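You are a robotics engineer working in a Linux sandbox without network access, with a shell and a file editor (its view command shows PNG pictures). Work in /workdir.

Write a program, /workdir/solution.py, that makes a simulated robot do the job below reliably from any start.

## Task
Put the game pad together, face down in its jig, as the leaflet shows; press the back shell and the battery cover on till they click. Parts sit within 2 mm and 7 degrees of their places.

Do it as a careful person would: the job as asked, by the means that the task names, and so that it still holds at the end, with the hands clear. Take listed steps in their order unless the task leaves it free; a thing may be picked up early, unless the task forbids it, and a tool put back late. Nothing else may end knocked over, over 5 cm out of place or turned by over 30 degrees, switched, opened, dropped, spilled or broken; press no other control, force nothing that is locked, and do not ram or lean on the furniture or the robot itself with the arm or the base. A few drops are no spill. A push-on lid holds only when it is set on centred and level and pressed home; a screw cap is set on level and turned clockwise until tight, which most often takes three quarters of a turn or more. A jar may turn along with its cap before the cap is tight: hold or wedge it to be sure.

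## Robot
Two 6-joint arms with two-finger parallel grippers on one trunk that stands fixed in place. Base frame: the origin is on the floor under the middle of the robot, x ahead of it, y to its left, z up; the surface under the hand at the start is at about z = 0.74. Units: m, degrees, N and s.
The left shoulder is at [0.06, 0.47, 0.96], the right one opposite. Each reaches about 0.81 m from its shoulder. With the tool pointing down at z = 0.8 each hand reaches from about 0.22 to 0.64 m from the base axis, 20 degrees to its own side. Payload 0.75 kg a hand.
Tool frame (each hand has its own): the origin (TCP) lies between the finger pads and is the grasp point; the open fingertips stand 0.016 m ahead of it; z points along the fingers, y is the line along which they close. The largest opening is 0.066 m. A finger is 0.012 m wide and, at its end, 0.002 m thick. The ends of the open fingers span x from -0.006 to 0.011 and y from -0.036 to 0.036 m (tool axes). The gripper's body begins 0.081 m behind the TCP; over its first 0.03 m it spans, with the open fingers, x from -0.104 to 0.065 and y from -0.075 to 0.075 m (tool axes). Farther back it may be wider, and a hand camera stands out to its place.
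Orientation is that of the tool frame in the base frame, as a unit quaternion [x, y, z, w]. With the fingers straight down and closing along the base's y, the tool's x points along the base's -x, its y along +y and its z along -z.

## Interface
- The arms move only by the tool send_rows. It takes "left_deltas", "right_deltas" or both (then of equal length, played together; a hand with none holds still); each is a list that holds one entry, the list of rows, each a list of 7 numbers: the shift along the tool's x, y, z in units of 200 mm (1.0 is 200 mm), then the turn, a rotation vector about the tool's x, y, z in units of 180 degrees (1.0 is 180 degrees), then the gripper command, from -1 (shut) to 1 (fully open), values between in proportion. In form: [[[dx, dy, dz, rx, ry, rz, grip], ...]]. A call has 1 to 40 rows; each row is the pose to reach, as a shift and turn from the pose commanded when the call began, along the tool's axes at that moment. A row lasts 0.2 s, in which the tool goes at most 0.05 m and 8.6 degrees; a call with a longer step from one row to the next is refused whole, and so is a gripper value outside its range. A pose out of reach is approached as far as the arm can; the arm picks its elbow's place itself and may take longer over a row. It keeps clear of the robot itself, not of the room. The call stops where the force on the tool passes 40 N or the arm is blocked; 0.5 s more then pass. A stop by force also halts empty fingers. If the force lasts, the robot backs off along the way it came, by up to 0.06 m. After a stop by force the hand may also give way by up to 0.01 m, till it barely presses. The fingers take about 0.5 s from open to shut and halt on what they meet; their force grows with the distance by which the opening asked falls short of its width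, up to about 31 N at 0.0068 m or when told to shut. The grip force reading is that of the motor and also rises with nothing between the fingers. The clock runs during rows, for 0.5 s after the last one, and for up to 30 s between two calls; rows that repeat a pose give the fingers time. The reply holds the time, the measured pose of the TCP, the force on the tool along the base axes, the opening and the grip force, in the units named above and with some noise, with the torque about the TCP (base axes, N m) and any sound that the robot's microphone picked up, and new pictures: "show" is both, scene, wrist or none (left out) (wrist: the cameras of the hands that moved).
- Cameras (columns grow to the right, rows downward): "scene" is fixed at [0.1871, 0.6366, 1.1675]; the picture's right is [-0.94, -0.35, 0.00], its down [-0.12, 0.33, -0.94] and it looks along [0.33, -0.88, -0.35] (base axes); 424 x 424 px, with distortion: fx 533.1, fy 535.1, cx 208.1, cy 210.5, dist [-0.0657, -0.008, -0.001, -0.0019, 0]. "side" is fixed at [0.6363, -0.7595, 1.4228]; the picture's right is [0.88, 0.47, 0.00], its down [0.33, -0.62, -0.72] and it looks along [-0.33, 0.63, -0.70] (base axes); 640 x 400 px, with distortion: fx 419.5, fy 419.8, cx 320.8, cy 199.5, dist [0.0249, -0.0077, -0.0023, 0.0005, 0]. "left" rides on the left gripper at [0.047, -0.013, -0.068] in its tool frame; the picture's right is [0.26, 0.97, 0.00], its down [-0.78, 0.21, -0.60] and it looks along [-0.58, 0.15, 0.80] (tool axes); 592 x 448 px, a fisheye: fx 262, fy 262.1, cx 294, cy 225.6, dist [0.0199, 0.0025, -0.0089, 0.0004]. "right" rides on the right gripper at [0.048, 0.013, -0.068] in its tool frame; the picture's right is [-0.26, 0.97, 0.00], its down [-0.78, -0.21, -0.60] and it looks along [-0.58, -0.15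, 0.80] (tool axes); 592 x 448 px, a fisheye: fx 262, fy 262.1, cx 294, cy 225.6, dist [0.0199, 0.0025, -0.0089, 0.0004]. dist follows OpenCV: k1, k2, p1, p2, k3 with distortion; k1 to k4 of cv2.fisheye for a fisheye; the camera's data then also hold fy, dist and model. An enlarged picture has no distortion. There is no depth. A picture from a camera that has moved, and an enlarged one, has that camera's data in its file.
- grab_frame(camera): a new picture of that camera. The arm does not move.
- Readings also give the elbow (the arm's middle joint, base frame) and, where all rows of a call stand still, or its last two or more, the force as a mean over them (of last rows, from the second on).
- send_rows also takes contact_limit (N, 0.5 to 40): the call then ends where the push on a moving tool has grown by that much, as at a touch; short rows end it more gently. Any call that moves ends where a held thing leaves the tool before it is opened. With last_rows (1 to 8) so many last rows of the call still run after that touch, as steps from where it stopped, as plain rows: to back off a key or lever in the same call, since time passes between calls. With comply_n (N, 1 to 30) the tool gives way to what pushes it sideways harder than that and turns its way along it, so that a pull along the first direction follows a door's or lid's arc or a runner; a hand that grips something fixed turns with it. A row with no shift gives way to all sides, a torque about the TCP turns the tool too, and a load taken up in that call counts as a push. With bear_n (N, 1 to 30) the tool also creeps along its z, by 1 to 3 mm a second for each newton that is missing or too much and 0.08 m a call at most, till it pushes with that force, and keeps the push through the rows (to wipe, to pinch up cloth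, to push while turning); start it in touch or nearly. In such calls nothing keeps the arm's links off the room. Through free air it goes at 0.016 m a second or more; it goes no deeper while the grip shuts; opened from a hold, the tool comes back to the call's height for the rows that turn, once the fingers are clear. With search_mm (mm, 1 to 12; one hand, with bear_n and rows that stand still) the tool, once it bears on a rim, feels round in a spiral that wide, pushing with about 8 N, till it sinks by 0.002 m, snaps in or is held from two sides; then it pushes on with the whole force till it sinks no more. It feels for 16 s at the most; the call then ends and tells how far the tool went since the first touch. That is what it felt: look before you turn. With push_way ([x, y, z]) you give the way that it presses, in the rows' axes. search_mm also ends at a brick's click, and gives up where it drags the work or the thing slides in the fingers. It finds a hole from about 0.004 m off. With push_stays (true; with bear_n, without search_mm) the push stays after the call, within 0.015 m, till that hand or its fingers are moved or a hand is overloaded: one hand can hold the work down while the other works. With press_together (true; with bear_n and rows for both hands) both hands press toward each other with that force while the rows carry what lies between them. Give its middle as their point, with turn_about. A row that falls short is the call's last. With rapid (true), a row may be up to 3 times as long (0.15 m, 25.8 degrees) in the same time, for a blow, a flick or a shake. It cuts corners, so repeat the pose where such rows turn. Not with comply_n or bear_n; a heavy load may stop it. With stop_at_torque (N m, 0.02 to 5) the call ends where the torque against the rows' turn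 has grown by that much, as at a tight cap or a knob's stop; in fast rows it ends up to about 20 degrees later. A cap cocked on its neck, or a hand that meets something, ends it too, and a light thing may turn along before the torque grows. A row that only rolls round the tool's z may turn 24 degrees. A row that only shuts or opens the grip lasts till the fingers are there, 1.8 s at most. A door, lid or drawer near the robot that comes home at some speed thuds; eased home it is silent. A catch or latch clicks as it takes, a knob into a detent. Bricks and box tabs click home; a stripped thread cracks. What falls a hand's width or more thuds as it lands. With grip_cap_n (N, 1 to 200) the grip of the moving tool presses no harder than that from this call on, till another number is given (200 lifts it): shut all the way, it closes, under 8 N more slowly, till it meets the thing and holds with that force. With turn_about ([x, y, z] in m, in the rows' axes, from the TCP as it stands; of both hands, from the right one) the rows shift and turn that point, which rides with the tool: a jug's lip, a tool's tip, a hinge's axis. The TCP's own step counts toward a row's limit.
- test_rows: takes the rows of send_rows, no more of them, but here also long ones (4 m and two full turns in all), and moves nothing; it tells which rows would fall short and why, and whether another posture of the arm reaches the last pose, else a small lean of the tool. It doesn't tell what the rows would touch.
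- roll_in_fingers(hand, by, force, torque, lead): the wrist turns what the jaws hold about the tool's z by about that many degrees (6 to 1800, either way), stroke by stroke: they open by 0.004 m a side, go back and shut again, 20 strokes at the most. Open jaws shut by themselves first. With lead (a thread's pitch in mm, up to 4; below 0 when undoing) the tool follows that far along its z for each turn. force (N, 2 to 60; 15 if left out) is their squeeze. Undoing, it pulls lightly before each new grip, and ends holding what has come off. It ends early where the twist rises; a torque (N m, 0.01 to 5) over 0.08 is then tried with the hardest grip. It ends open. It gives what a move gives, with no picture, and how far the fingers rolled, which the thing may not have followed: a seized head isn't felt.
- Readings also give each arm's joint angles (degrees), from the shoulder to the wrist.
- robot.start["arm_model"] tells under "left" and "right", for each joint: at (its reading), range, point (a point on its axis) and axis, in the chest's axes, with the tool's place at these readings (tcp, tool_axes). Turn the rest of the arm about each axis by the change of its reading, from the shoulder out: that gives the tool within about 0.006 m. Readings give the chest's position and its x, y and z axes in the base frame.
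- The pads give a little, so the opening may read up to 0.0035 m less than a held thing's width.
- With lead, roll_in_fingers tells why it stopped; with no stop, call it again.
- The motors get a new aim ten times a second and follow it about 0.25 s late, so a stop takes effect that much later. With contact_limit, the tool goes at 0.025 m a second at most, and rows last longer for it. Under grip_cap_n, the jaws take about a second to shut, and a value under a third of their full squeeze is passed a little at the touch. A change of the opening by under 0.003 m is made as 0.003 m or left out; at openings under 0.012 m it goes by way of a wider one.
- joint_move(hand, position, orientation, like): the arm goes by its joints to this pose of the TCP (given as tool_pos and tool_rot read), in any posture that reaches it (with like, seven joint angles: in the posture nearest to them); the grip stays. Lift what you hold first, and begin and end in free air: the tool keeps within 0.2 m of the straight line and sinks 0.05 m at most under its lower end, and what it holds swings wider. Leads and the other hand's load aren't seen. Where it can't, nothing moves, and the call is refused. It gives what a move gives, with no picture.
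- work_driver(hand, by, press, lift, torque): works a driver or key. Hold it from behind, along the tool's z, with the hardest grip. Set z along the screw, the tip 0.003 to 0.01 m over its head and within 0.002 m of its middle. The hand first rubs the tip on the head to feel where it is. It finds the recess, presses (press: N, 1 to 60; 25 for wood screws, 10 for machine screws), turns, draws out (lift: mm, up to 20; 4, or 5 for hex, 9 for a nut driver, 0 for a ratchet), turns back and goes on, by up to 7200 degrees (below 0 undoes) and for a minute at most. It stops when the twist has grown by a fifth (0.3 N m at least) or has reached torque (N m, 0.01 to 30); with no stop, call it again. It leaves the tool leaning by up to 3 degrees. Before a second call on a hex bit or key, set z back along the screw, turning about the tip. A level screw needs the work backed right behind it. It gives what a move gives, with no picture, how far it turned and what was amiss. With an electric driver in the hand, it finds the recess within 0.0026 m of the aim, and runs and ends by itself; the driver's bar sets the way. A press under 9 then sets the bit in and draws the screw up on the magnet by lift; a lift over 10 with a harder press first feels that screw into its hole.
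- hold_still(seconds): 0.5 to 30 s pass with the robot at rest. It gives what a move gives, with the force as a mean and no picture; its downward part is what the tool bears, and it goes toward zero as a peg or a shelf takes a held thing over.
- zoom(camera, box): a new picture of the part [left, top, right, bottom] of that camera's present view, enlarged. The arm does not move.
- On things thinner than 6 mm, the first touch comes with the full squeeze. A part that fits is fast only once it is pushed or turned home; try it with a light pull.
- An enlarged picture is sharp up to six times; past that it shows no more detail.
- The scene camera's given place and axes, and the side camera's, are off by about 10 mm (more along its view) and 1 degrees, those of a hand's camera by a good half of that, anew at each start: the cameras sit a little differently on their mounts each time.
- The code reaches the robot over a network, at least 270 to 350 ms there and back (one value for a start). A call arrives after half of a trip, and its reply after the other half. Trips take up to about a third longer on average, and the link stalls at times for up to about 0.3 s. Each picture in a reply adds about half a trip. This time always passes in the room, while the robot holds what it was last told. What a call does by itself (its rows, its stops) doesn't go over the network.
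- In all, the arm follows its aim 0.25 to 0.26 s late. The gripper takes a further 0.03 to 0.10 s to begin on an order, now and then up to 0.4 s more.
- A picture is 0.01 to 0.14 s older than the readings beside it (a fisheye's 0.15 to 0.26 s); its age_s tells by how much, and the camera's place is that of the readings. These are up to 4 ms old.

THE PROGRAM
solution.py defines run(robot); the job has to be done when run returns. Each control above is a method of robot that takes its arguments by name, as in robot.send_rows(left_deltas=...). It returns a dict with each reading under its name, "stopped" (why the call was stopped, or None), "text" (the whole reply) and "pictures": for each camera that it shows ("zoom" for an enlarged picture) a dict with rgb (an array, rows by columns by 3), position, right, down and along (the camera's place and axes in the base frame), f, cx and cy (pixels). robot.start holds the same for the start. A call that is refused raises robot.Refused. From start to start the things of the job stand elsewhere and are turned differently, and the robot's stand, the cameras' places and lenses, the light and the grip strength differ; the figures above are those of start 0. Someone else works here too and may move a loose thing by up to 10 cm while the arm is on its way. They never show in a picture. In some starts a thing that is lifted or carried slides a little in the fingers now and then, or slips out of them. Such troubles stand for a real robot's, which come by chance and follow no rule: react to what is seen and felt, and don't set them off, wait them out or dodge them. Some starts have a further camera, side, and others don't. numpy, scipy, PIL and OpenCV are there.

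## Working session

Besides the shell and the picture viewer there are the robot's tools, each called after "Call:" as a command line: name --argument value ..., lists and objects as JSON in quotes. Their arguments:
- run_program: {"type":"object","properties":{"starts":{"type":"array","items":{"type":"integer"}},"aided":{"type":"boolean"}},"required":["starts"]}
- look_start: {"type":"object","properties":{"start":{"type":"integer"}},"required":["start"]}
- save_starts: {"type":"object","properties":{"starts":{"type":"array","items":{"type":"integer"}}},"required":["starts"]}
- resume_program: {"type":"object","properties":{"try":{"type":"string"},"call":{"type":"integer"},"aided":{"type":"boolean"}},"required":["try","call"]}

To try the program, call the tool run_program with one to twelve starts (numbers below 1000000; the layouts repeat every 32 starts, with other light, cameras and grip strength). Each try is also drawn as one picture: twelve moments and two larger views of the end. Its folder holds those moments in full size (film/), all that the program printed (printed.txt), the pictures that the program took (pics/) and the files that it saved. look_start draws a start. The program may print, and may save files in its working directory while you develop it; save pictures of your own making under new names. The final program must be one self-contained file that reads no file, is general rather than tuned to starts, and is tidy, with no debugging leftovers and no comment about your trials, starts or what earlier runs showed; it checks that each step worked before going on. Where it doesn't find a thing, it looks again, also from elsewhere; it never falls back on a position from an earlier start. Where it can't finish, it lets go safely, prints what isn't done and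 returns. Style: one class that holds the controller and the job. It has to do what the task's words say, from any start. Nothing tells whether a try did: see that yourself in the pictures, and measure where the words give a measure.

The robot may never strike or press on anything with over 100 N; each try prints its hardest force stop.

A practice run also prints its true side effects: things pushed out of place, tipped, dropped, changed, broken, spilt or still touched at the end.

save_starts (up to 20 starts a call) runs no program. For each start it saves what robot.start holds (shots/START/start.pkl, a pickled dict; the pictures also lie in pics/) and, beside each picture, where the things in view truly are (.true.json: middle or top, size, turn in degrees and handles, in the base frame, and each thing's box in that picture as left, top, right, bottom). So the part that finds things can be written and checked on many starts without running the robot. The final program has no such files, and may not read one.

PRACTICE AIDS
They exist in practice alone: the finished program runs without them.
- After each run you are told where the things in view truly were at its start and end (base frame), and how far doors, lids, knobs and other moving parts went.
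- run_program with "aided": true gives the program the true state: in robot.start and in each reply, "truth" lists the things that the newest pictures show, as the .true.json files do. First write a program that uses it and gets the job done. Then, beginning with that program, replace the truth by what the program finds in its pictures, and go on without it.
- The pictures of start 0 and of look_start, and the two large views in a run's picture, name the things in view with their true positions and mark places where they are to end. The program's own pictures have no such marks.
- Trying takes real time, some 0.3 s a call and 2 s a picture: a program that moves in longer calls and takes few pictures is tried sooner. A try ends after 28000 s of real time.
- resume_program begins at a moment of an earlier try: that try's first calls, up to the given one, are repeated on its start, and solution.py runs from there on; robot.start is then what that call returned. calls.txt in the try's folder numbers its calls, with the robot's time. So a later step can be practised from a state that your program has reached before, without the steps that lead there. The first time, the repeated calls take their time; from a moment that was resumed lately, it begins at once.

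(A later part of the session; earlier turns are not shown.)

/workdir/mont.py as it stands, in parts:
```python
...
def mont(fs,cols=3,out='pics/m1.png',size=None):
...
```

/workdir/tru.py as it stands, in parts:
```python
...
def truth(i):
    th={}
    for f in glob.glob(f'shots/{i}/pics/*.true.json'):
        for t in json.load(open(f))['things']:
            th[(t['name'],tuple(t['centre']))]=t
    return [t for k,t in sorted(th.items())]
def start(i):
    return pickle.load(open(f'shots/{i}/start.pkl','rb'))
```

```bash
cd /workdir; cat mb.py; cat m_shell.py; cat an2.py; cat m_fing.py; cat tru.py; cat mont.py
```

```text
# model building: multi-view edge fit of parametric contours (mm)
import numpy as np, cv2, json, glob
from PIL import Image
from scipy.spatial.transform import Rotation as Rot
from scipy.optimize import least_squares
np.set_printoptions(linewidth=200,suppress=True,precision=3)
def load(run,n):
    f=glob.glob(f'runs/{run}*/pics/{n:03d}_zoom.png')[0]
    p=json.load(open(f[:-3]+'json')); p['rgb']=np.array(Image.open(f).convert('RGB'))
    return p
def pose_from_reading(pic,origin,yaw):
    Rc=np.array([pic['right'],pic['down'],pic['along']]); Rc=Rot.from_matrix(Rc).as_matrix()
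    Ro=Rot.from_euler('z',yaw,degrees=True).as_matrix()
    return np.r_[Rot.from_matrix(Rc@Ro).as_rotvec(),Rc@(np.array(origin)-pic['position'])*1e3]
def proj(pic,x,P):
    Q=Rot.from_rotvec(x[:3]).apply(P)+x[3:]
    return np.c_[pic['cx']+pic['f']*Q[:,0]/Q[:,2],pic['cy']+pic['f']*Q[:,1]/Q[:,2]]
def eye(x): return -Rot.from_rotvec(x[:3]).inv().apply(x[3:])
def back(pic,x,uv,z):
    uv=np.atleast_2d(uv).astype(float); d=Rot.from_rotvec(x[:3]).inv().apply(np.c_[(uv[:,0]-pic['cx'])/pic['f'],(uv[:,1]-pic['cy'])/pic['f'],np.ones(len(uv))]); e=eye(x)
    return e+d*((z-e[2])/d[:,2])[:,None]
def pnp(pic,x,P,uv,w=0.02):
    return least_squares(lambda y:np.r_[(proj(pic,y,np.array(P,float))-uv).ravel(),(y-x)*[20,20,20,w,w,w]],x).x
def ring(cx,cy,r,z,n=24,s=1):
    a=np.arange(n)*2*np.pi/n+0.05; N=np.c_[np.cos(a),np.sin(a),0*a]
    return N*r+[cx,cy,z],N*s
def seg(a,b,n):
    a=np.array(a,float);b=np.array(b,float);t=(np.arange(n)+.5)/n*.9+.05
    d=(b-a)/np.linalg.norm(b-a)
    return a+t[:,None]*(b-a),np.tile([d[1],-d[0],0],(n,1))
def cat(L): return np.vstack([l[0] for l in L]),np.vstack([l[1] for l in L])
def rrect(L,W,r,z,nl=30,nw=12,nc=5,s=1,c=(0,0)):
    a,b=L/2,W/2;out=[seg((-a+r,-b,z),(a-r,-b,z),nl),seg((a,-b+r,z),(a,b-r,z),nw),seg((a-r,b,z),(-a+r,b,z),nl),seg((-a,b-r,z),(-a,-b+r,z),nw)]
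    for k,(sx,sy) in enumerate([(1,1),(-1,1),(-1,-1),(1,-1)]):
        t=(np.arange(nc)+.5)/nc*np.pi/2+k*np.pi/2; N=np.c_[np.cos(t),np.sin(t),0*t]
        out.append((N*r+[sx*(a-r),sy*(b-r),z],N))
    P,N=cat(out); return P+[c[0],c[1],0],N*s
def cross(cx,cy,a,b,z,n=4,s=1):
    V=[(a,-b),(a,b),(b,b),(b,a),(-b,a),(-b,b),(-a,b),(-a,-b),(-b,-b),(-b,-a),(b,-a),(b,-b)]
    P,N=cat([seg((*V[i],z),(*V[(i+1)%12],z),n) for i in range(12)]); return P+[cx,cy,0],N*s
def match(pic,x,P,N,r,minc=2.0):
    img=pic.setdefault('fl',cv2.GaussianBlur(np.sqrt(pic['rgb'].astype(np.float32))*16,(0,0),0.8))
    uv=proj(pic,x,P); T=np.cross([0,0,1],N); T[np.linalg.norm(T,axis=1)<1e-6]=[0,0,1]
    t=proj(pic,x,P+T*.01)-uv; t/=np.linalg.norm(t,axis=1)[:,None]; n=np.c_[t[:,1],-t[:,0]]
    s=np.arange(-r-1,r+1.01,.5); prof=0
    for k in (-2,-1,0,1,2):
        G=(uv+k*t)[:,None]+s[None,:,None]*n[:,None]
        prof=prof+cv2.remap(img,G[...,0].astype(np.float32),G[...,1].astype(np.float32),cv2.INTER_LINEAR,borderMode=cv2.BORDER_REPLICATE)/5
    g=np.linalg.norm(prof[:,2:]-prof[:,:-2],axis=2); s=s[1:-1]
    pk=np.zeros_like(g); pk[:,1:-1]=g[:,1:-1]*((g[:,1:-1]>=g[:,2:])&(g[:,1:-1]>g[:,:-2]))
    i=np.argmax(np.minimum(pk,15)*np.exp(-.5*(s/(.6*r))**2),axis=1); k=np.arange(len(P)); ii=np.clip(i,1,len(s)-2)
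    a,b,c=g[k,ii-1],g[k,ii],g[k,ii+1]; off=s[ii]+.5*np.clip(.5*(a-c)/np.minimum(a-2*b+c,-1e-6),-1,1)
    H,W=img.shape[:2]
    ok=(pk[k,i]>minc)&(uv>4).all(1)&(uv[:,0]<W-4)&(uv[:,1]<H-4)
    return uv+off[:,None]*n,n,ok
def bundle(pics,xs,model,par,free,radii,verbose=True):
    """model(par,eye)-> P,N,visible"""
    xs=[x.copy() for x in xs]; par=dict(par)
    for r,usefree in radii:
        fr=free if usefree else []
        M=[]
        for p,x in zip(pics,xs):
            P,N,vis=model(par,eye(x)); m,n,ok=match(p,x,P,N,r); ok&=vis
            if 'mask' in p:
                uv=np.clip(proj(p,x,P).round().astype(int),0,591); ok&=p['mask'][uv[:,1],uv[:,0]]
            M.append((m[ok],n[ok],ok))
        def res(v):
            q=dict(par); q.update(zip(fr,v[:len(fr)])); P=model(q,None)[0]; out=[(v[:len(fr)]-[par[k] for k in fr])*.2]
            for i,(p,(m,n,ok)) in enumerate(zip(pics,M)):
                y=v[len(fr)+6*i:][:6]
                out+=[((proj(p,y,P[ok])-m)*n).sum(1),(y-xs[i])*[20,20,20,.1,.1,.1]]
            return np.concatenate(out)
        s=least_squares(res,np.r_[[par[k] for k in fr],np.concatenate(xs)],loss='cauchy',f_scale=max(.5,r/5),max_nfev=15,x_scale='jac')
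        par.update(zip(fr,s.x[:len(fr)])); xs=list(s.x[len(fr):].reshape(-1,6))
        if verbose: print(r,len(s.fun),'med',np.median(np.abs(s.fun)).round(3))
    return xs,par
def draw(pic,x,model,par,up=1):
    im=cv2.resize((255*(pic['rgb']/255.)**.7).astype(np.uint8),None,fx=up,fy=up,interpolation=cv2.INTER_CUBIC); P,N,vis=model(par,eye(x))
    for u in (proj(pic,x,P[vis])+.5)*up-.5:
        if np.abs(u).max()<5000: cv2.circle(im,tuple((u*16).astype(int).tolist()),16,(255,0,0),-1,cv2.LINE_AA,4)
    return im
def front(P,N,e): return np.ones(len(P),bool) if e is None else ((e-P)*N).sum(1)>0
def sd_rrect(p,L,W,r):
    q=np.abs(p[...,:2])-[L/2-r,W/2-r]; return np.linalg.norm(np.maximum(q,0),axis=-1)+np.minimum(q.max(-1),0)-r
def at_z(P,e,z): return P+(e-P)*((z-P[:,2])/(e[2]-P[:,2]))[:,None]
from mb import *
from mont import mont
import pickle
par=dict(L=146,W=58,r=13,zr=19,wall=2,zf=13,cx=41.5,cy=0,d=12,rb=5.7,sx=9,sy=-4,rs=4,ca=13.5,cb=4.7,kx=-41.5,ky=0,px=17.5,py=17.5,rboss=3,zb=15.5,rt=0.6,zt=28,
  nL=158,nW=70,nr=18,zn=14,z0=3,bL=190,bW=76,zfb=10,qx=88,qy=24,qr=3.5,qz=4,zs=10)
def model(q,e):
    out=[];vis=[]
    def add(c,v=None,inside=False):
        out.append(c); ok=np.ones(len(c[0]),bool) if v is None or e is None else v(*c)
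        if inside and e is not None:
            ok&=sd_rrect(at_z(c[0],e,q['zr']),q['L']-2*q['wall'],q['W']-2*q['wall'],q['r']-q['wall'])<-.3
        vis.append(ok)
    fr=lambda P,N:front(P,N,e)
    add(rrect(q['L'],q['W'],q['r'],q['zr'])); add(rrect(q['L']-2*q['wall'],q['W']-2*q['wall'],q['r']-q['wall'],q['zr'],s=-1))
    add(rrect(q['L']-2*q['wall'],q['W']-2*q['wall'],q['r']-q['wall'],q['zf'],s=-1),fr,True)
    for dx,dy in((1,0),(0,1),(-1,0),(0,-1)):
        add(ring(q['cx']+dx*q['d'],q['cy']+dy*q['d'],q['rb'],q['zf'],s=-1),None,True)
    for s in(1,-1): add(ring(s*q['sx'],q['sy'],q['rs'],q['zf'],16,s=-1),None,True)
    add(cross(q['kx'],q['ky'],q['ca'],q['cb'],q['zf'],s=-1),None,True)
    for s in(1,-1):
        for t in(1,-1):
            c=(s*(q['cx']+t*q['px']),q['cy']+t*q['py'])
            add(ring(*c,q['rboss'],q['zb'],12),None,True); add(ring(*c,q['rt'],q['zt'],8))
    def notbehind(P,N): return sd_rrect(at_z(P,e,q['zr']),q['L'],q['W'],q['r'])>.5
    add(rrect(q['nL'],q['nW'],q['nr'],q['zn']),notbehind)
    add(rrect(q['nL'],q['nW'],q['nr'],q['z0']),fr)
    def nb2(P,N): return notbehind(P,N)&(sd_rrect(at_z(P,e,q['zn']),q['nL'],q['nW'],q['nr'])>.5)
    add(rrect(q['bL'],q['bW'],1,q['z0'],nc=1),nb2)
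    for s in(1,-1):
        for t in(1,-1): add(ring(s*q['qx'],t*q['qy'],q['qr'],q['qz'],12),nb2)
    P,N=cat(out); return P,N,np.concatenate(vis)
def fingermask(p):
    d=(p['rgb'].astype(int).max(2)<62)&(p['rgb'][...,1].astype(int)-p['rgb'][...,0]<10)
    d=cv2.morphologyEx(d.astype(np.uint8),cv2.MORPH_OPEN,np.ones((25,25)))
    return cv2.dilate(d,np.ones((15,15)))==0
if __name__=='__main__':
    H={'n':(41.5,-12,13),'o':(53.5,0,13),'i':(29.5,0,13),'f':(41.5,12,13),'s1':(9,-4,13),'s2':(-9,-4,13),'c':(-41.5,0,13),'p1':(24,-17.5,28),'p2':(-24,-17.5,28),'p3':(59,17.5,28),'p4':(-59,17.5,28)}
    C=[('004',17,dict(n=(201,369),o=(179,404),i=(237,395),f=(214,429),s1=(285,370),s2=(331,362),c=(420,363))),
       ('004',20,dict(n=(289,272),o=(209,385),i=(404,356),f=(320,465),p1=(442,193),p3=(171,563))),
       ('004',22,dict(s2=(102,293),c=(330,369),p2=(213,242),p4=(430,541))),
       ('004',25,dict(n=(366,303),o=(236,318),i=(372,377),f=(254,391),s1=(501,404),p1=(511,403),p3=(122,446))),
       ('004',27,dict(s1=(39,473),s2=(128,435),c=(336,372),p2=(161,420),p4=(510,463))),
       ('003',5,dict(n=(186,372),o=(168,406),i=(226,396),f=(206,429),s1=(275,371),s2=(323,362),c=(414,359))),
       ('003',8,dict(n=(195,279),o=(146,301),i=(221,333),f=(175,353),s1=(289,343),s2=(339,365),c=(413,413)))]
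    pics=[];xs=[]
    for run,n,c in C:
        p=load(run,n); p['mask']=fingermask(p); x=pose_from_reading(p,[0.475,-0.15,0.74],-90)
        y=pnp(p,x,[H[k] for k in c],np.array(list(c.values())),0.2); pics.append(p); xs.append(y)
        print(np.abs(proj(p,y,np.array([H[k] for k in c],float))-list(c.values())).max())
    fixed=('L','zt','zfb','zs')
    xs,par=bundle(pics,xs,model,par,[k for k in par if k not in fixed],[(10,1),(8,1),(6,1),(5,1),(4,1),(3,1)])
    print({k:round(float(v),2) for k,v in par.items()})
    pickle.dump((xs,par),open('shell.pkl','wb'))
    mont([draw(pics[i],xs[i],model,par) for i in (1,3,4,0,5,6)],3)
from m_shell import *
from lib0 import Kin,joints
import sys
par=dict(L=146,W=58,r=14.1,zr=19,wall=2,zf=16,cx=42,cy=0,d=12,rb=5.64,sx=9,sy=-6,rs=3.87,ca=13.88,cb=4.88,kx=-42,ky=0,px=18,py=18,rboss=2.95,zb=18.65,rt=0.6,zt=28,
  nL=158.8,nW=70.8,nr=20.7,zn=14.9,z0=4.8,bL=193.5,bW=79.2,qx=89,qy=24,qr=3,qz=6)
def fit(p,x,radii):
    for r in radii:
        P,N,vis=model(par,eye(x)); P,N=P[vis],N[vis]
        m,n,ok=match(p,x,P,N,r); uv=np.clip(proj(p,x,P).round().astype(int),0,591); ok&=p['mask'][uv[:,1],uv[:,0]]
        s=least_squares(lambda y:np.r_[((proj(p,y,P[ok])-m[ok])*n[ok]).sum(1),(y-x)*[20,20,20,.1,.1,.1]],x,loss='cauchy',f_scale=max(.4,r/6),max_nfev=10,x_scale='jac'); x=s.x
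    return x,(np.abs(s.fun)<.7).sum()/ok.sum()
def acquire(p,x):
    g=np.mgrid[-70:70,-110:110].astype(np.float32); P=np.c_[g[1].ravel(),g[0].ravel(),np.full(g[0].size,17)]
    uv=proj(p,x,P).astype(np.float32).reshape(140,220,2); f=p['rgb'].astype(np.float32)+10
    teal=np.clip(((f[...,1]-f[...,0])/(f[...,1]+f[...,0])-.1)*20,-1,1)*p['mask']
    o=cv2.remap(teal.astype(np.float32),uv[...,0],uv[...,1],cv2.INTER_LINEAR); best=(-1e9,)
    for a in range(-10,11):
      for k in (.92,.96,1,1.04,1.08):
        t=np.mgrid[-45:45,-85:85]/k; c,s=np.cos(np.radians(a)),np.sin(np.radians(a)); q=np.stack([c*t[1]+s*t[0],-s*t[1]+c*t[0]],-1)
        T=(sd_rrect(q,146,58,14)<0).astype(np.float32)
        r=cv2.matchTemplate(o,T,cv2.TM_CCORR); _,v,_,l=cv2.minMaxLoc(r)
        if v>best[0]: best=(v,a,k,l[0]-25,l[1]-25)
    _,a,k,dx,dy=best; Q=np.array([[70,25,17],[-70,25,17],[-70,-25,17],[70,-25,17.]])
    Q2=Rot.from_euler('z',a,degrees=True).apply(Q*[k,k,1])+[dx,dy,0]
    return pnp(p,x,Q,proj(p,x,Q2),.01)
if __name__=='__main__':
    log,st=pickle.load(open(glob.glob(f'runs/{sys.argv[1]}*/log.pkl')[0],'rb'))
    S=[t for t in st['truth'] if t['name']=='front shell'][0]['centre']; O=np.array([S[0],S[1],.74]); Ro=Rot.from_euler('z',-90,degrees=True).as_matrix()
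    for L in log:
        p=L['pic']
        if p is None: continue
        p['mask']=fingermask(p); x0=pose_from_reading(p,O,-90)
        x,q=fit(p,acquire(p,x0),[12,8,6,4,3,2])
        L['true']=(O+Ro@eye(x)/1e3,Ro@Rot.from_rotvec(x[:3]).as_matrix().T,q); Rr=Ro@Rot.from_rotvec(x0[:3]).as_matrix().T
        L['read']=(p['position'],Rr); L['pic']=None
        if len(sys.argv)>2: print(L['tag'],round(q,2),((L['true'][0]-p['position'])*1e3).round(1),Rot.from_matrix(L['true'][1]@Rr.T).as_rotvec(degrees=True).round(2),end=' | ' if L['tag']!='rand' else '\n')
    pickle.dump((log,st),open(f'log_{sys.argv[1]}.pkl','wb'))
from mb import *
from mont import mont
pics=[load('006',n) for n in (5,8,10)]; ops=[66,46.1,23.0]
Rc=Rot.from_matrix(np.array([[-0.257,-0.777,-0.575],[0.966,-0.207,-0.153],[0,-0.595,0.804]])).as_matrix()
Rc=Rot.from_rotvec([0.6,.46,-.51],degrees=True).as_matrix()@Rc; t=np.array([54.5,10.2,-67.6])
x0=np.r_[Rot.from_matrix(Rc.T).as_rotvec(),-Rc.T@t]
names=['x1','x0','dl','th','zt','ax','ay','bx','by']
q0=np.array([5,-5,0,1.3,16,.25,.45,-.25,.06])
def verts(q,o,s):
    x1,x0_,dl,th,zt,ax,ay,bx,by=q; y=o/2+dl
    V=np.array([[x1+ax*25,y+th+ay*25,zt-25],[x1,y+th,zt],[x1,y,zt],[x0_,y,zt],[x0_+bx*35,y+by*35,zt-35]]); return V*[1,s,1]
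C=[[(121,281),(128,279),(151,322),(530,188),(522,191),(524,245)],[(174,268),(182,266),(204,310),(466,203),(457,205),(461,257)],[(196,215),(207,212),(239,296),(469,152),(453,156),(469,244)]]
def r0(v):
    return np.concatenate([(proj(p,np.r_[v[:6]],np.vstack([verts(v[6:],o,-1)[1:4],verts(v[6:],o,1)[1:4]]))-c).ravel() for p,o,c in zip(pics,ops,C)]+[(v[:6]-x0)*[100,100,100,.1,.1,.1],(v[6:]-q0)*[.01,.01,.01,.01,100,1,1,1,1],[100*(v[6]+v[7])]])
s=least_squares(r0,np.r_[x0,q0]); v=s.x; print(np.abs(s.fun).max(),eye(v[:6]),v[6:])
def edges(v,o):
    P=[];T=[]
    for s in(-1,1):
        V=verts(v[6:],o,s)
        for i,n in enumerate((20,2,10,25)):
            t=(np.arange(n)+1)/(n+1); P.append(V[i]+t[:,None]*(V[i+1]-V[i])); T.append(np.tile(V[i+1]-V[i],(n,1)))
    return np.vstack(P),np.vstack(T)
def m2(p,x,P,T,r):
    img=cv2.GaussianBlur(p['rgb'].astype(np.float32).mean(2),(0,0),.7); uv=proj(p,x,P); t=proj(p,x,P+T*1e-3)-uv; t/=np.linalg.norm(t,axis=1)[:,None]; n=np.c_[t[:,1],-t[:,0]]
    s=np.arange(-r-1,r+1.01,.25); G=uv[:,None]+s[None,:,None]*n[:,None]; pr=cv2.remap(img,G[...,0].astype(np.float32),G[...,1].astype(np.float32),cv2.INTER_LINEAR,borderMode=cv2.BORDER_REPLICATE)
    g=np.abs(pr[:,4:]-pr[:,:-4])*(np.minimum(pr[:,4:],pr[:,:-4])<90); i=g.argmax(1); return uv+s[2:-2][i][:,None]*n,n,(g.max(1)>8)&(uv>3).all(1)&(uv<588).all(1)
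for r in (60,40,20,8,3,2):
    M=[m2(p,v[:6],*edges(v,o),r) for p,o in zip(pics,ops)]
    def r1(w): return np.concatenate([((proj(p,w[:6],edges(w,o)[0])-m)*n).sum(1)[ok] for p,o,(m,n,ok) in zip(pics,ops,M)]+[r0(w)[:36]*.3,(w[:6]-x0)*[30,30,30,.01,.01,.01],[100*(w[6]+w[7]),100*(w[10]-16)]])
    s=least_squares(r1,v,loss='cauchy',f_scale=max(.5,r/6),x_scale='jac'); v=s.x
print(np.median(np.abs(s.fun)),'eye',eye(v[:6]),dict(zip(names,v[6:].round(3).tolist())),(Rot.from_rotvec(v[:3]).inv()*Rot.from_rotvec(x0[:3])).as_rotvec(degrees=True))
print(np.percentile(np.abs(s.fun),[75,90,95]))
import pickle,json,glob
def truth(i):
    th={}
    for f in glob.glob(f'shots/{i}/pics/*.true.json'):
        for t in json.load(open(f))['things']:
            th[(t['name'],tuple(t['centre']))]=t
    return [t for k,t in sorted(th.items())]
def start(i):
    return pickle.load(open(f'shots/{i}/start.pkl','rb'))
import sys,glob
from PIL import Image, ImageDraw
def mont(fs,cols=3,out='pics/m1.png',size=None):
    ims=[Image.open(f).convert('RGB') if isinstance(f,str) else Image.fromarray(f) for f in fs]
    if size: ims=[i.resize((size,int(i.height*size/i.width)),Image.LANCZOS) for i in ims]
    w=max(i.width for i in ims);h=max(i.height for i in ims)
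    W=Image.new('RGB',(w*min(cols,len(ims)),h*((len(ims)+cols-1)//cols)))
    for i,im in enumerate(ims):
        if isinstance(fs[i],str): ImageDraw.Draw(im).text((3,3),fs[i].split('/')[-1][:-4],fill=(255,0,255))
        W.paste(im,((i%cols)*w,(i//cols)*h))
    W.save(out)
if __name__=='__main__':
    run,cols,size=sys.argv[1],int(sys.argv[2]),int(sys.argv[3])
    fs=[]
    for n in sys.argv[4:]:
        a,_,b=n.partition('-')
        for k in range(int(a),int(b or a)+1): fs+=sorted(glob.glob(f'runs/{run}*/pics/{k:03d}_*.png'))
    mont(fs,cols,size=size or None)
```

```bash
cd /workdir; python3 mont.py 004 3 592 30 32 35 37 40 42; cp pics/m1.png pics/m2.png; python3 mont.py 004 3 592 45 47 50 54 56 64; cp pics/m1.png pics/m3.png;  python3 mont.py 004 3 592 59 61 17 20 22 25; cat an3.py
```

```text
from mb import *
from lib0 import Kin,joints
import pickle,sys
log,st=pickle.load(open(f'log_{sys.argv[1]}.pkl','rb')); h='right'
K=Kin(st['arm_model'][h],np.array(st['chest position']))
D=[]
for L in log:
    if 'true' in L and L['true'][2]>.72:
        r=L['r']; pm=np.array(r[h+'_tool_pos']);Rm=Rot.from_quat(r[h+'_tool_rot']).as_matrix()
        D.append((L,pm,Rm))
t=np.median([Rm.T@(L['read'][0]-pm) for L,pm,Rm in D],0); Rc=Rot.from_matrix([Rm.T@L['read'][1] for L,pm,Rm in D]).mean().as_matrix()
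print(t,Rc, np.std([Rm.T@(L['read'][0]-pm) for L,pm,Rm in D],0)*1e3)
D=[d for i,d in enumerate(D) if d[0]['tag']=='rand' or i%8==0]
Q=[]
for L,pm,Rm in D:
    R=L['read'][1]@Rc.T; p=L['read'][0]-R@t; q=K.ik(p,R,joints(L['r'],h)); Q.append(q)
def res(v,mode):
    out=[]
    for (L,_,_),q in zip(D,Q):
        J=K.fk(q)[2]; dq=v[:6].copy()
        if mode>0: dq+=v[12:18]*J[2]/.5
        p,R,_=K.fk(q+np.radians(dq))
        pc=p+R@(t+v[6:9]*1e-3); RR=R@Rot.from_rotvec(v[9:12],degrees=True).as_matrix()@Rc
        if mode>1: pc=pc+v[18:21]*1e-3
        out+=[(pc-L['true'][0])*1e3,Rot.from_matrix(RR@L['true'][1].T).as_rotvec(degrees=True)*3]
    return np.r_[np.concatenate(out),v*.03]
for mode in (0,1,2):
    s=least_squares(res,np.zeros(21),args=(mode,)); r=s.fun[:-21].reshape(-1,6)/[1,1,1,3,3,3]
    print(mode,'dq',s.x[:6],'cam',s.x[6:12],'flex',s.x[12:18],s.x[18:],'\n rms',r.std(0))
```

View /workdir/pics/m2.png

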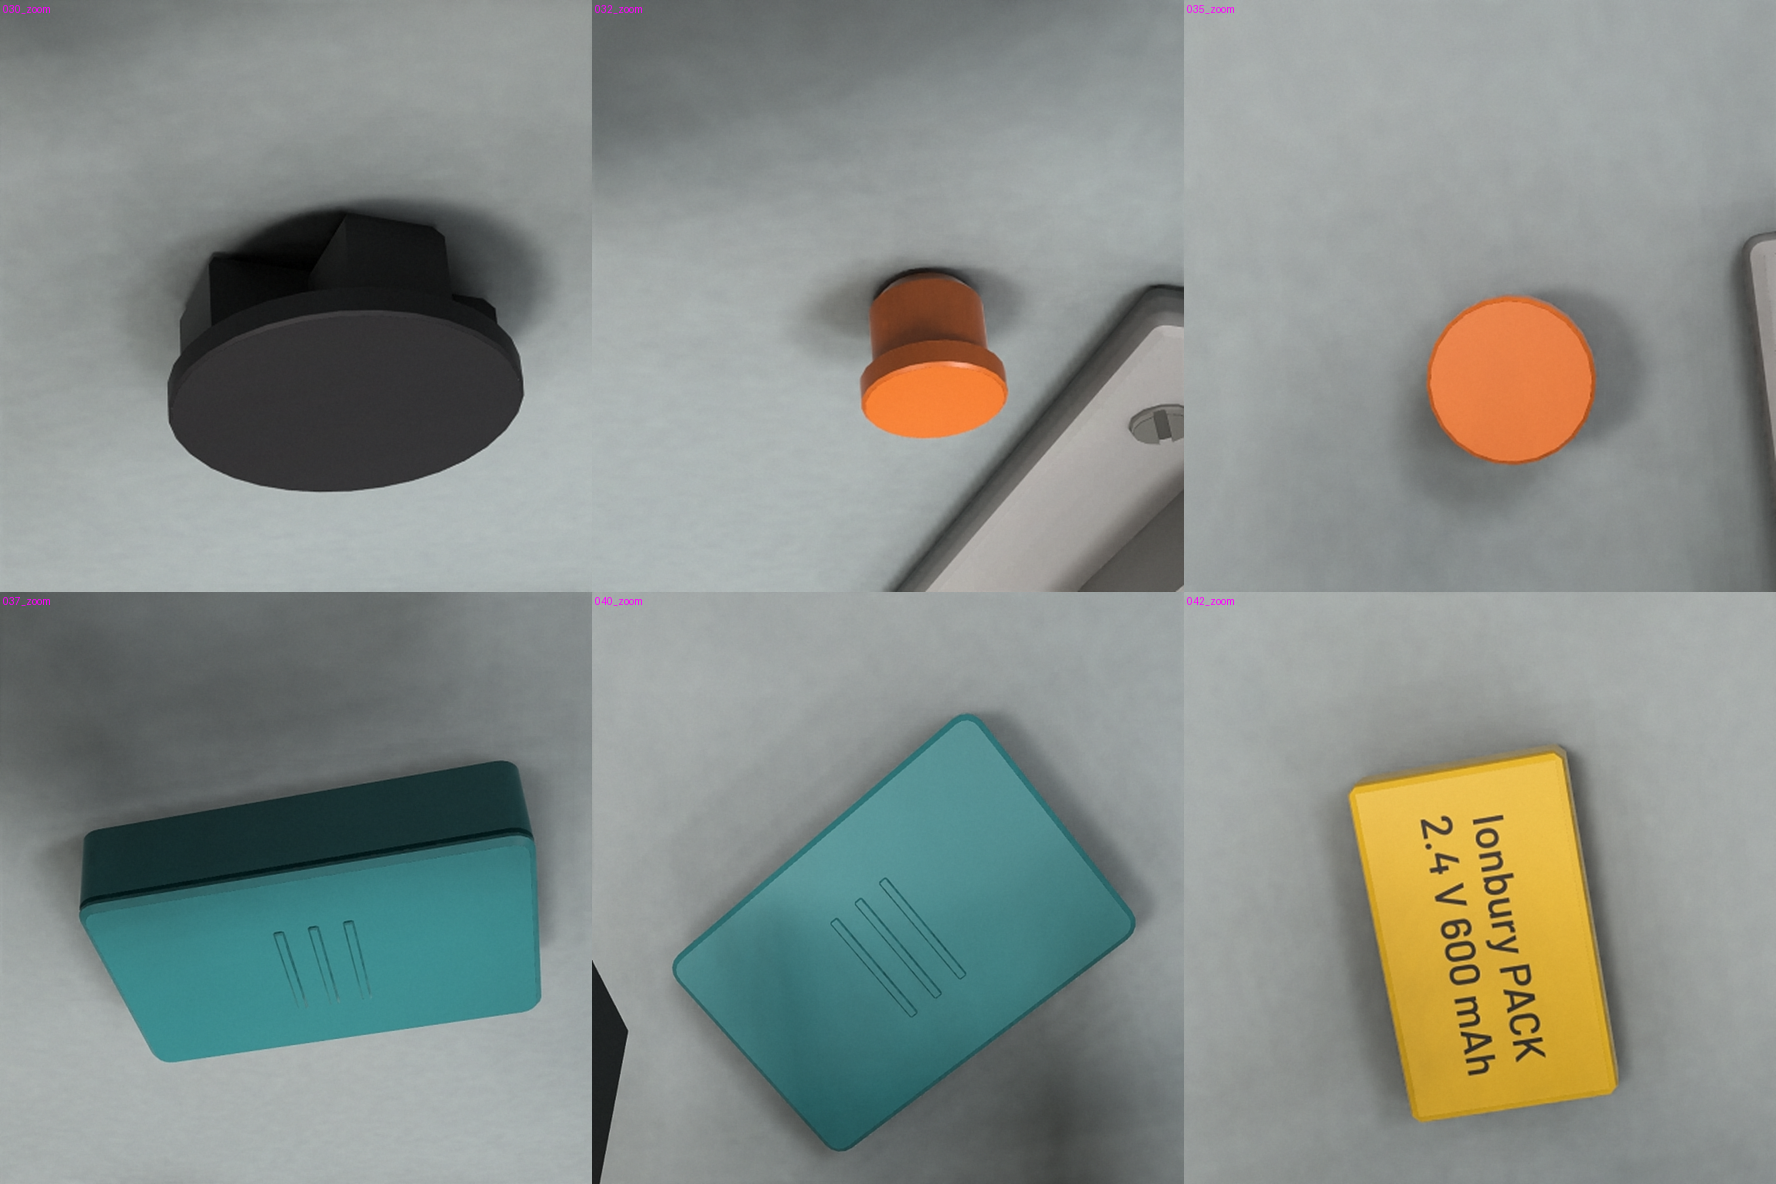

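View /workdir/pics/m3.png

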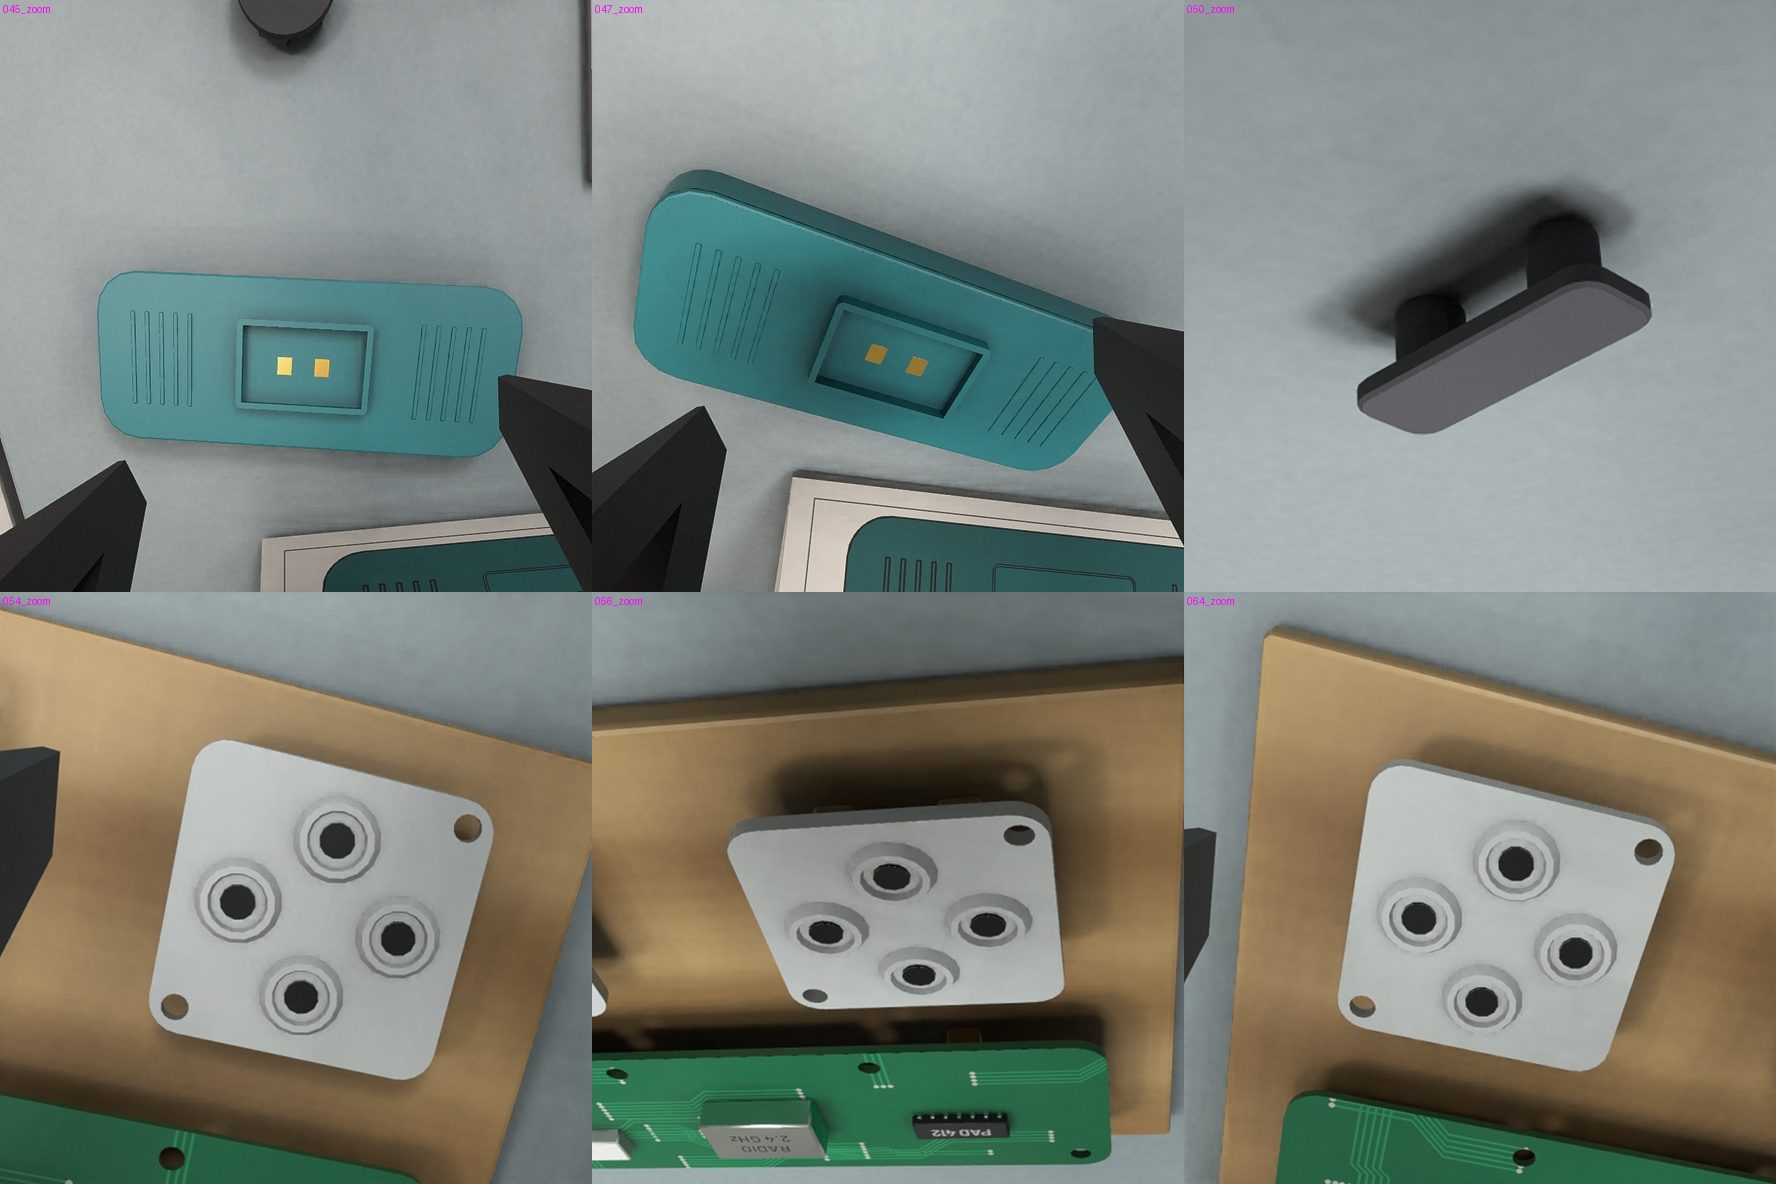

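View /workdir/pics/m1.png

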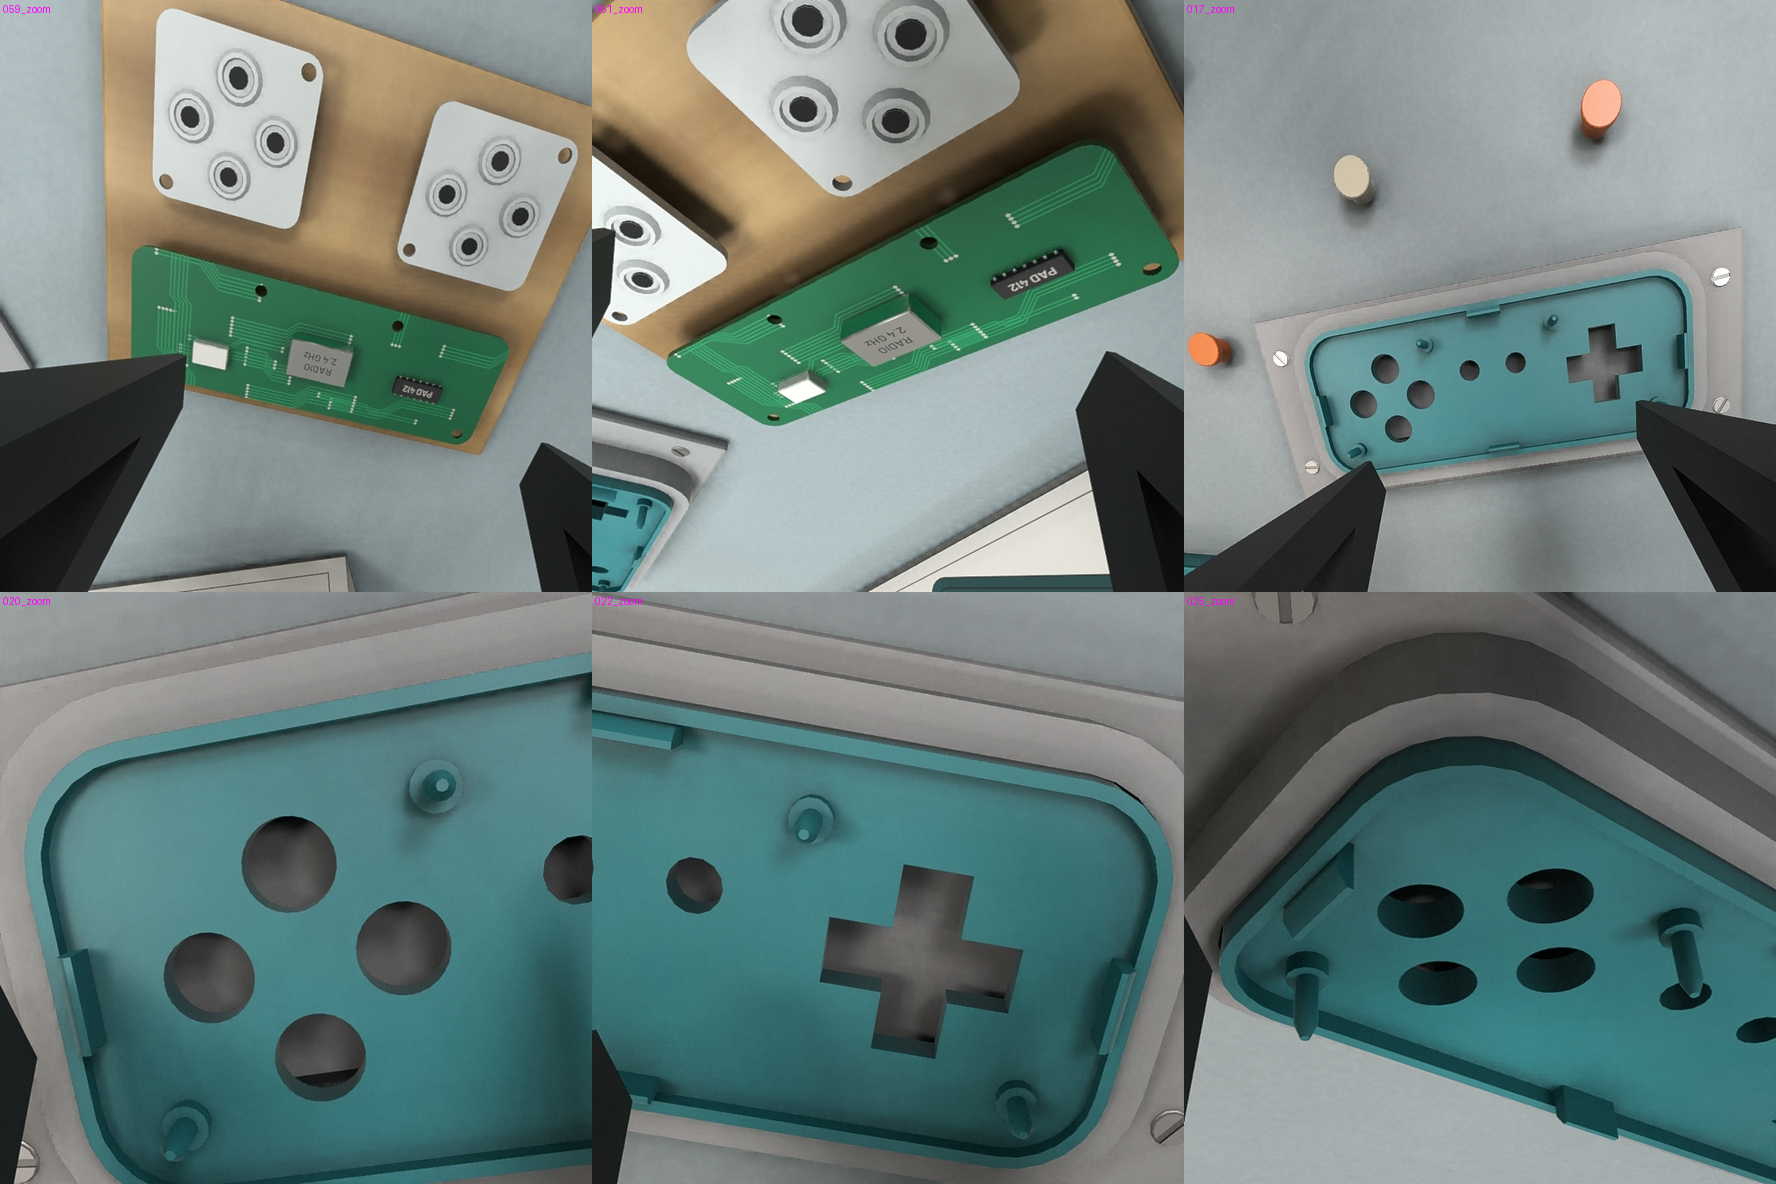

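```bash
cd /workdir; python3 mont.py 004 3 592 5-13; cp pics/m1.png pics/m2.png; python3 - <<'E'
from tru import *
from mont import mont
for t in truth(0): print({k:v for k,v in t.items() if k!='box'})
import numpy as np
ims=[]
for i in (1,6):
    s=start(i)
    for c in ('left','right','side'): ims.append(s['pictures'][c]['rgb'])
mont(ims,3,'pics/m1.png')
print(start(0).keys()); print({k:v for k,v in start(0)['pictures']['left'].items() if k!='rgb'})
print(start(0)['arm_model']['left'])
E
```

```text
{'name': 'alcohol bottle', 'centre': [0.375, -0.532, 0.783], 'size': [0.034, 0.034, 0.086], 'yaw': -80.0, 'tilt': 0, 'foot_top_z': [0.74, 0.826]}
{'name': 'back shell', 'centre': [0.558, -0.349, 0.749], 'size': [0.146, 0.058, 0.018], 'yaw': 78.0, 'tilt': 0, 'foot_top_z': [0.74, 0.758]}
{'name': 'battery cover', 'centre': [0.345, -0.277, 0.746], 'size': [0.05, 0.034, 0.012], 'yaw': -60.0, 'tilt': 0, 'foot_top_z': [0.74, 0.752]}
{'name': 'battery pack', 'centre': [0.362, -0.416, 0.744], 'size': [0.041, 0.025, 0.009], 'yaw': 24.0, 'tilt': 0, 'foot_top_z': [0.74, 0.749]}
{'name': 'contact rubber', 'centre': [0.457, 0.054, 0.756], 'size': [0.044, 0.044, 0.004], 'yaw': -117.0, 'tilt': 0, 'foot_top_z': [0.754, 0.758]}
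{'name': 'contact rubber', 'centre': [0.492, 0.122, 0.756], 'size': [0.044, 0.044, 0.004], 'yaw': -117.0, 'tilt': 0, 'foot_top_z': [0.754, 0.758]}
{'name': 'cream pad button', 'centre': [0.342, -0.079, 0.746], 'size': [0.013, 0.013, 0.012], 'yaw': -178.0, 'tilt': 0, 'foot_top_z': [0.74, 0.751]}
{'name': 'cream pad button', 'centre': [0.396, -0.19, 0.746], 'size': [0.013, 0.013, 0.012], 'yaw': 77.0, 'tilt': 0, 'foot_top_z': [0.74, 0.751]}
{'name': 'direction key', 'centre': [0.445, -0.337, 0.746], 'size': [0.031, 0.031, 0.012], 'yaw': -120.0, 'tilt': 0, 'foot_top_z': [0.74, 0.751]}
{'name': 'front shell', 'centre': [0.475, -0.15, 0.759], 'size': [0.146, 0.058, 0.018], 'yaw': -90.0, 'tilt': 0, 'foot_top_z': [0.75, 0.768]}
{'name': 'orange pad button', 'centre': [0.392, -0.101, 0.746], 'size': [0.013, 0.013, 0.012], 'yaw': 5.0, 'tilt': 0, 'foot_top_z': [0.74, 0.751]}
{'name': 'orange pad button', 'centre': [0.443, -0.268, 0.746], 'size': [0.013, 0.013, 0.012], 'yaw': 130.0, 'tilt': 0, 'foot_top_z': [0.74, 0.751]}
{'name': 'pad circuit board', 'centre': [0.529, 0.06, 0.758], 'size': [0.132, 0.046, 0.007], 'yaw': -117.0, 'tilt': 0, 'foot_top_z': [0.754, 0.761]}
{'name': 'polish bottle', 'centre': [0.3, -0.532, 0.776], 'size': [0.031, 0.031, 0.072], 'yaw': -95.0, 'tilt': 0, 'foot_top_z': [0.74, 0.812]}
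{'name': 'ribbed rest', 'centre': [0.502, 0.074, 0.747], 'size': [0.156, 0.124, 0.014], 'yaw': -117.0, 'tilt': 0, 'foot_top_z': [0.74, 0.754]}
{'name': 'start key strip', 'centre': [0.298, 0.009, 0.745], 'size': [0.032, 0.011, 0.01], 'yaw': 23.0, 'tilt': 0, 'foot_top_z': [0.74, 0.75]}
dict_keys(['stopped', 'text', 'time_s', 'left_tool_pos', 'left_tool_rot', 'left_ft_force', 'left_ft_torque', 'left_opening', 'left_grip_force', 'left_joint angles', 'left_elbow', 'right_tool_pos', 'right_tool_rot', 'right_ft_force', 'right_ft_torque', 'right_opening', 'right_grip_force', 'right_joint angles', 'right_elbow', 'chest position', 'chest axes', 'pictures', 'arm_model'])
{'position': array([ 0.3064, -0.0261,  1.0236]), 'right': array([-0.2534,  0.9673,  0.0158]), 'down': array([0.7834, 0.1956, 0.59  ]), 'along': array([ 0.5676,  0.1619, -0.8073]), 'f': 262.0, 'cx': 294.0, 'cy': 225.6, 'fy': 262.1, 'dist': array([ 0.0199,  0.0025, -0.0089,  0.0004]), 'model': 'fisheye', 'age_s': 0.206}
{'at': [58.69, 52.62, 0.0, 25.77, 0.09, 102.54, 58.58], 'range': [[-175.0, 175.0], [-104.0, 70.0], [0.0, 0.0], [2.0, 178.0], [-175.0, 175.0], [-105.0, 126.0], [-175.0, 175.0]], 'point': [[0.06, 0.47, -0.048], [0.06, 0.47, 0.0], [0.06, 0.47, 0.0], [0.2027, 0.2354, 0.1348], [0.3045, 0.0681, 0.175], [0.3554, -0.0156, 0.1952], [0.3544, -0.0143, 0.0904]], 'axis': [[0.0, 0.0, -1.0], [0.8544, 0.5197, 0.0], [0.0, 0.0, 0.0], [0.8544, 0.5197, 0.0], [-0.509, 0.8369, -0.2013], [0.8545, 0.5194, -0.0016], [0.0098, -0.0131, 0.9999]], 'slides': [False, False, False, False, False, False, False], 'tcp': [0.3535, -0.013, -0.0045], 'tool_axes': [[-1.0, 0.0014, 0.009], [0.0015, 0.9999, 0.013], [-0.009, 0.0131, -0.9999]]}
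```

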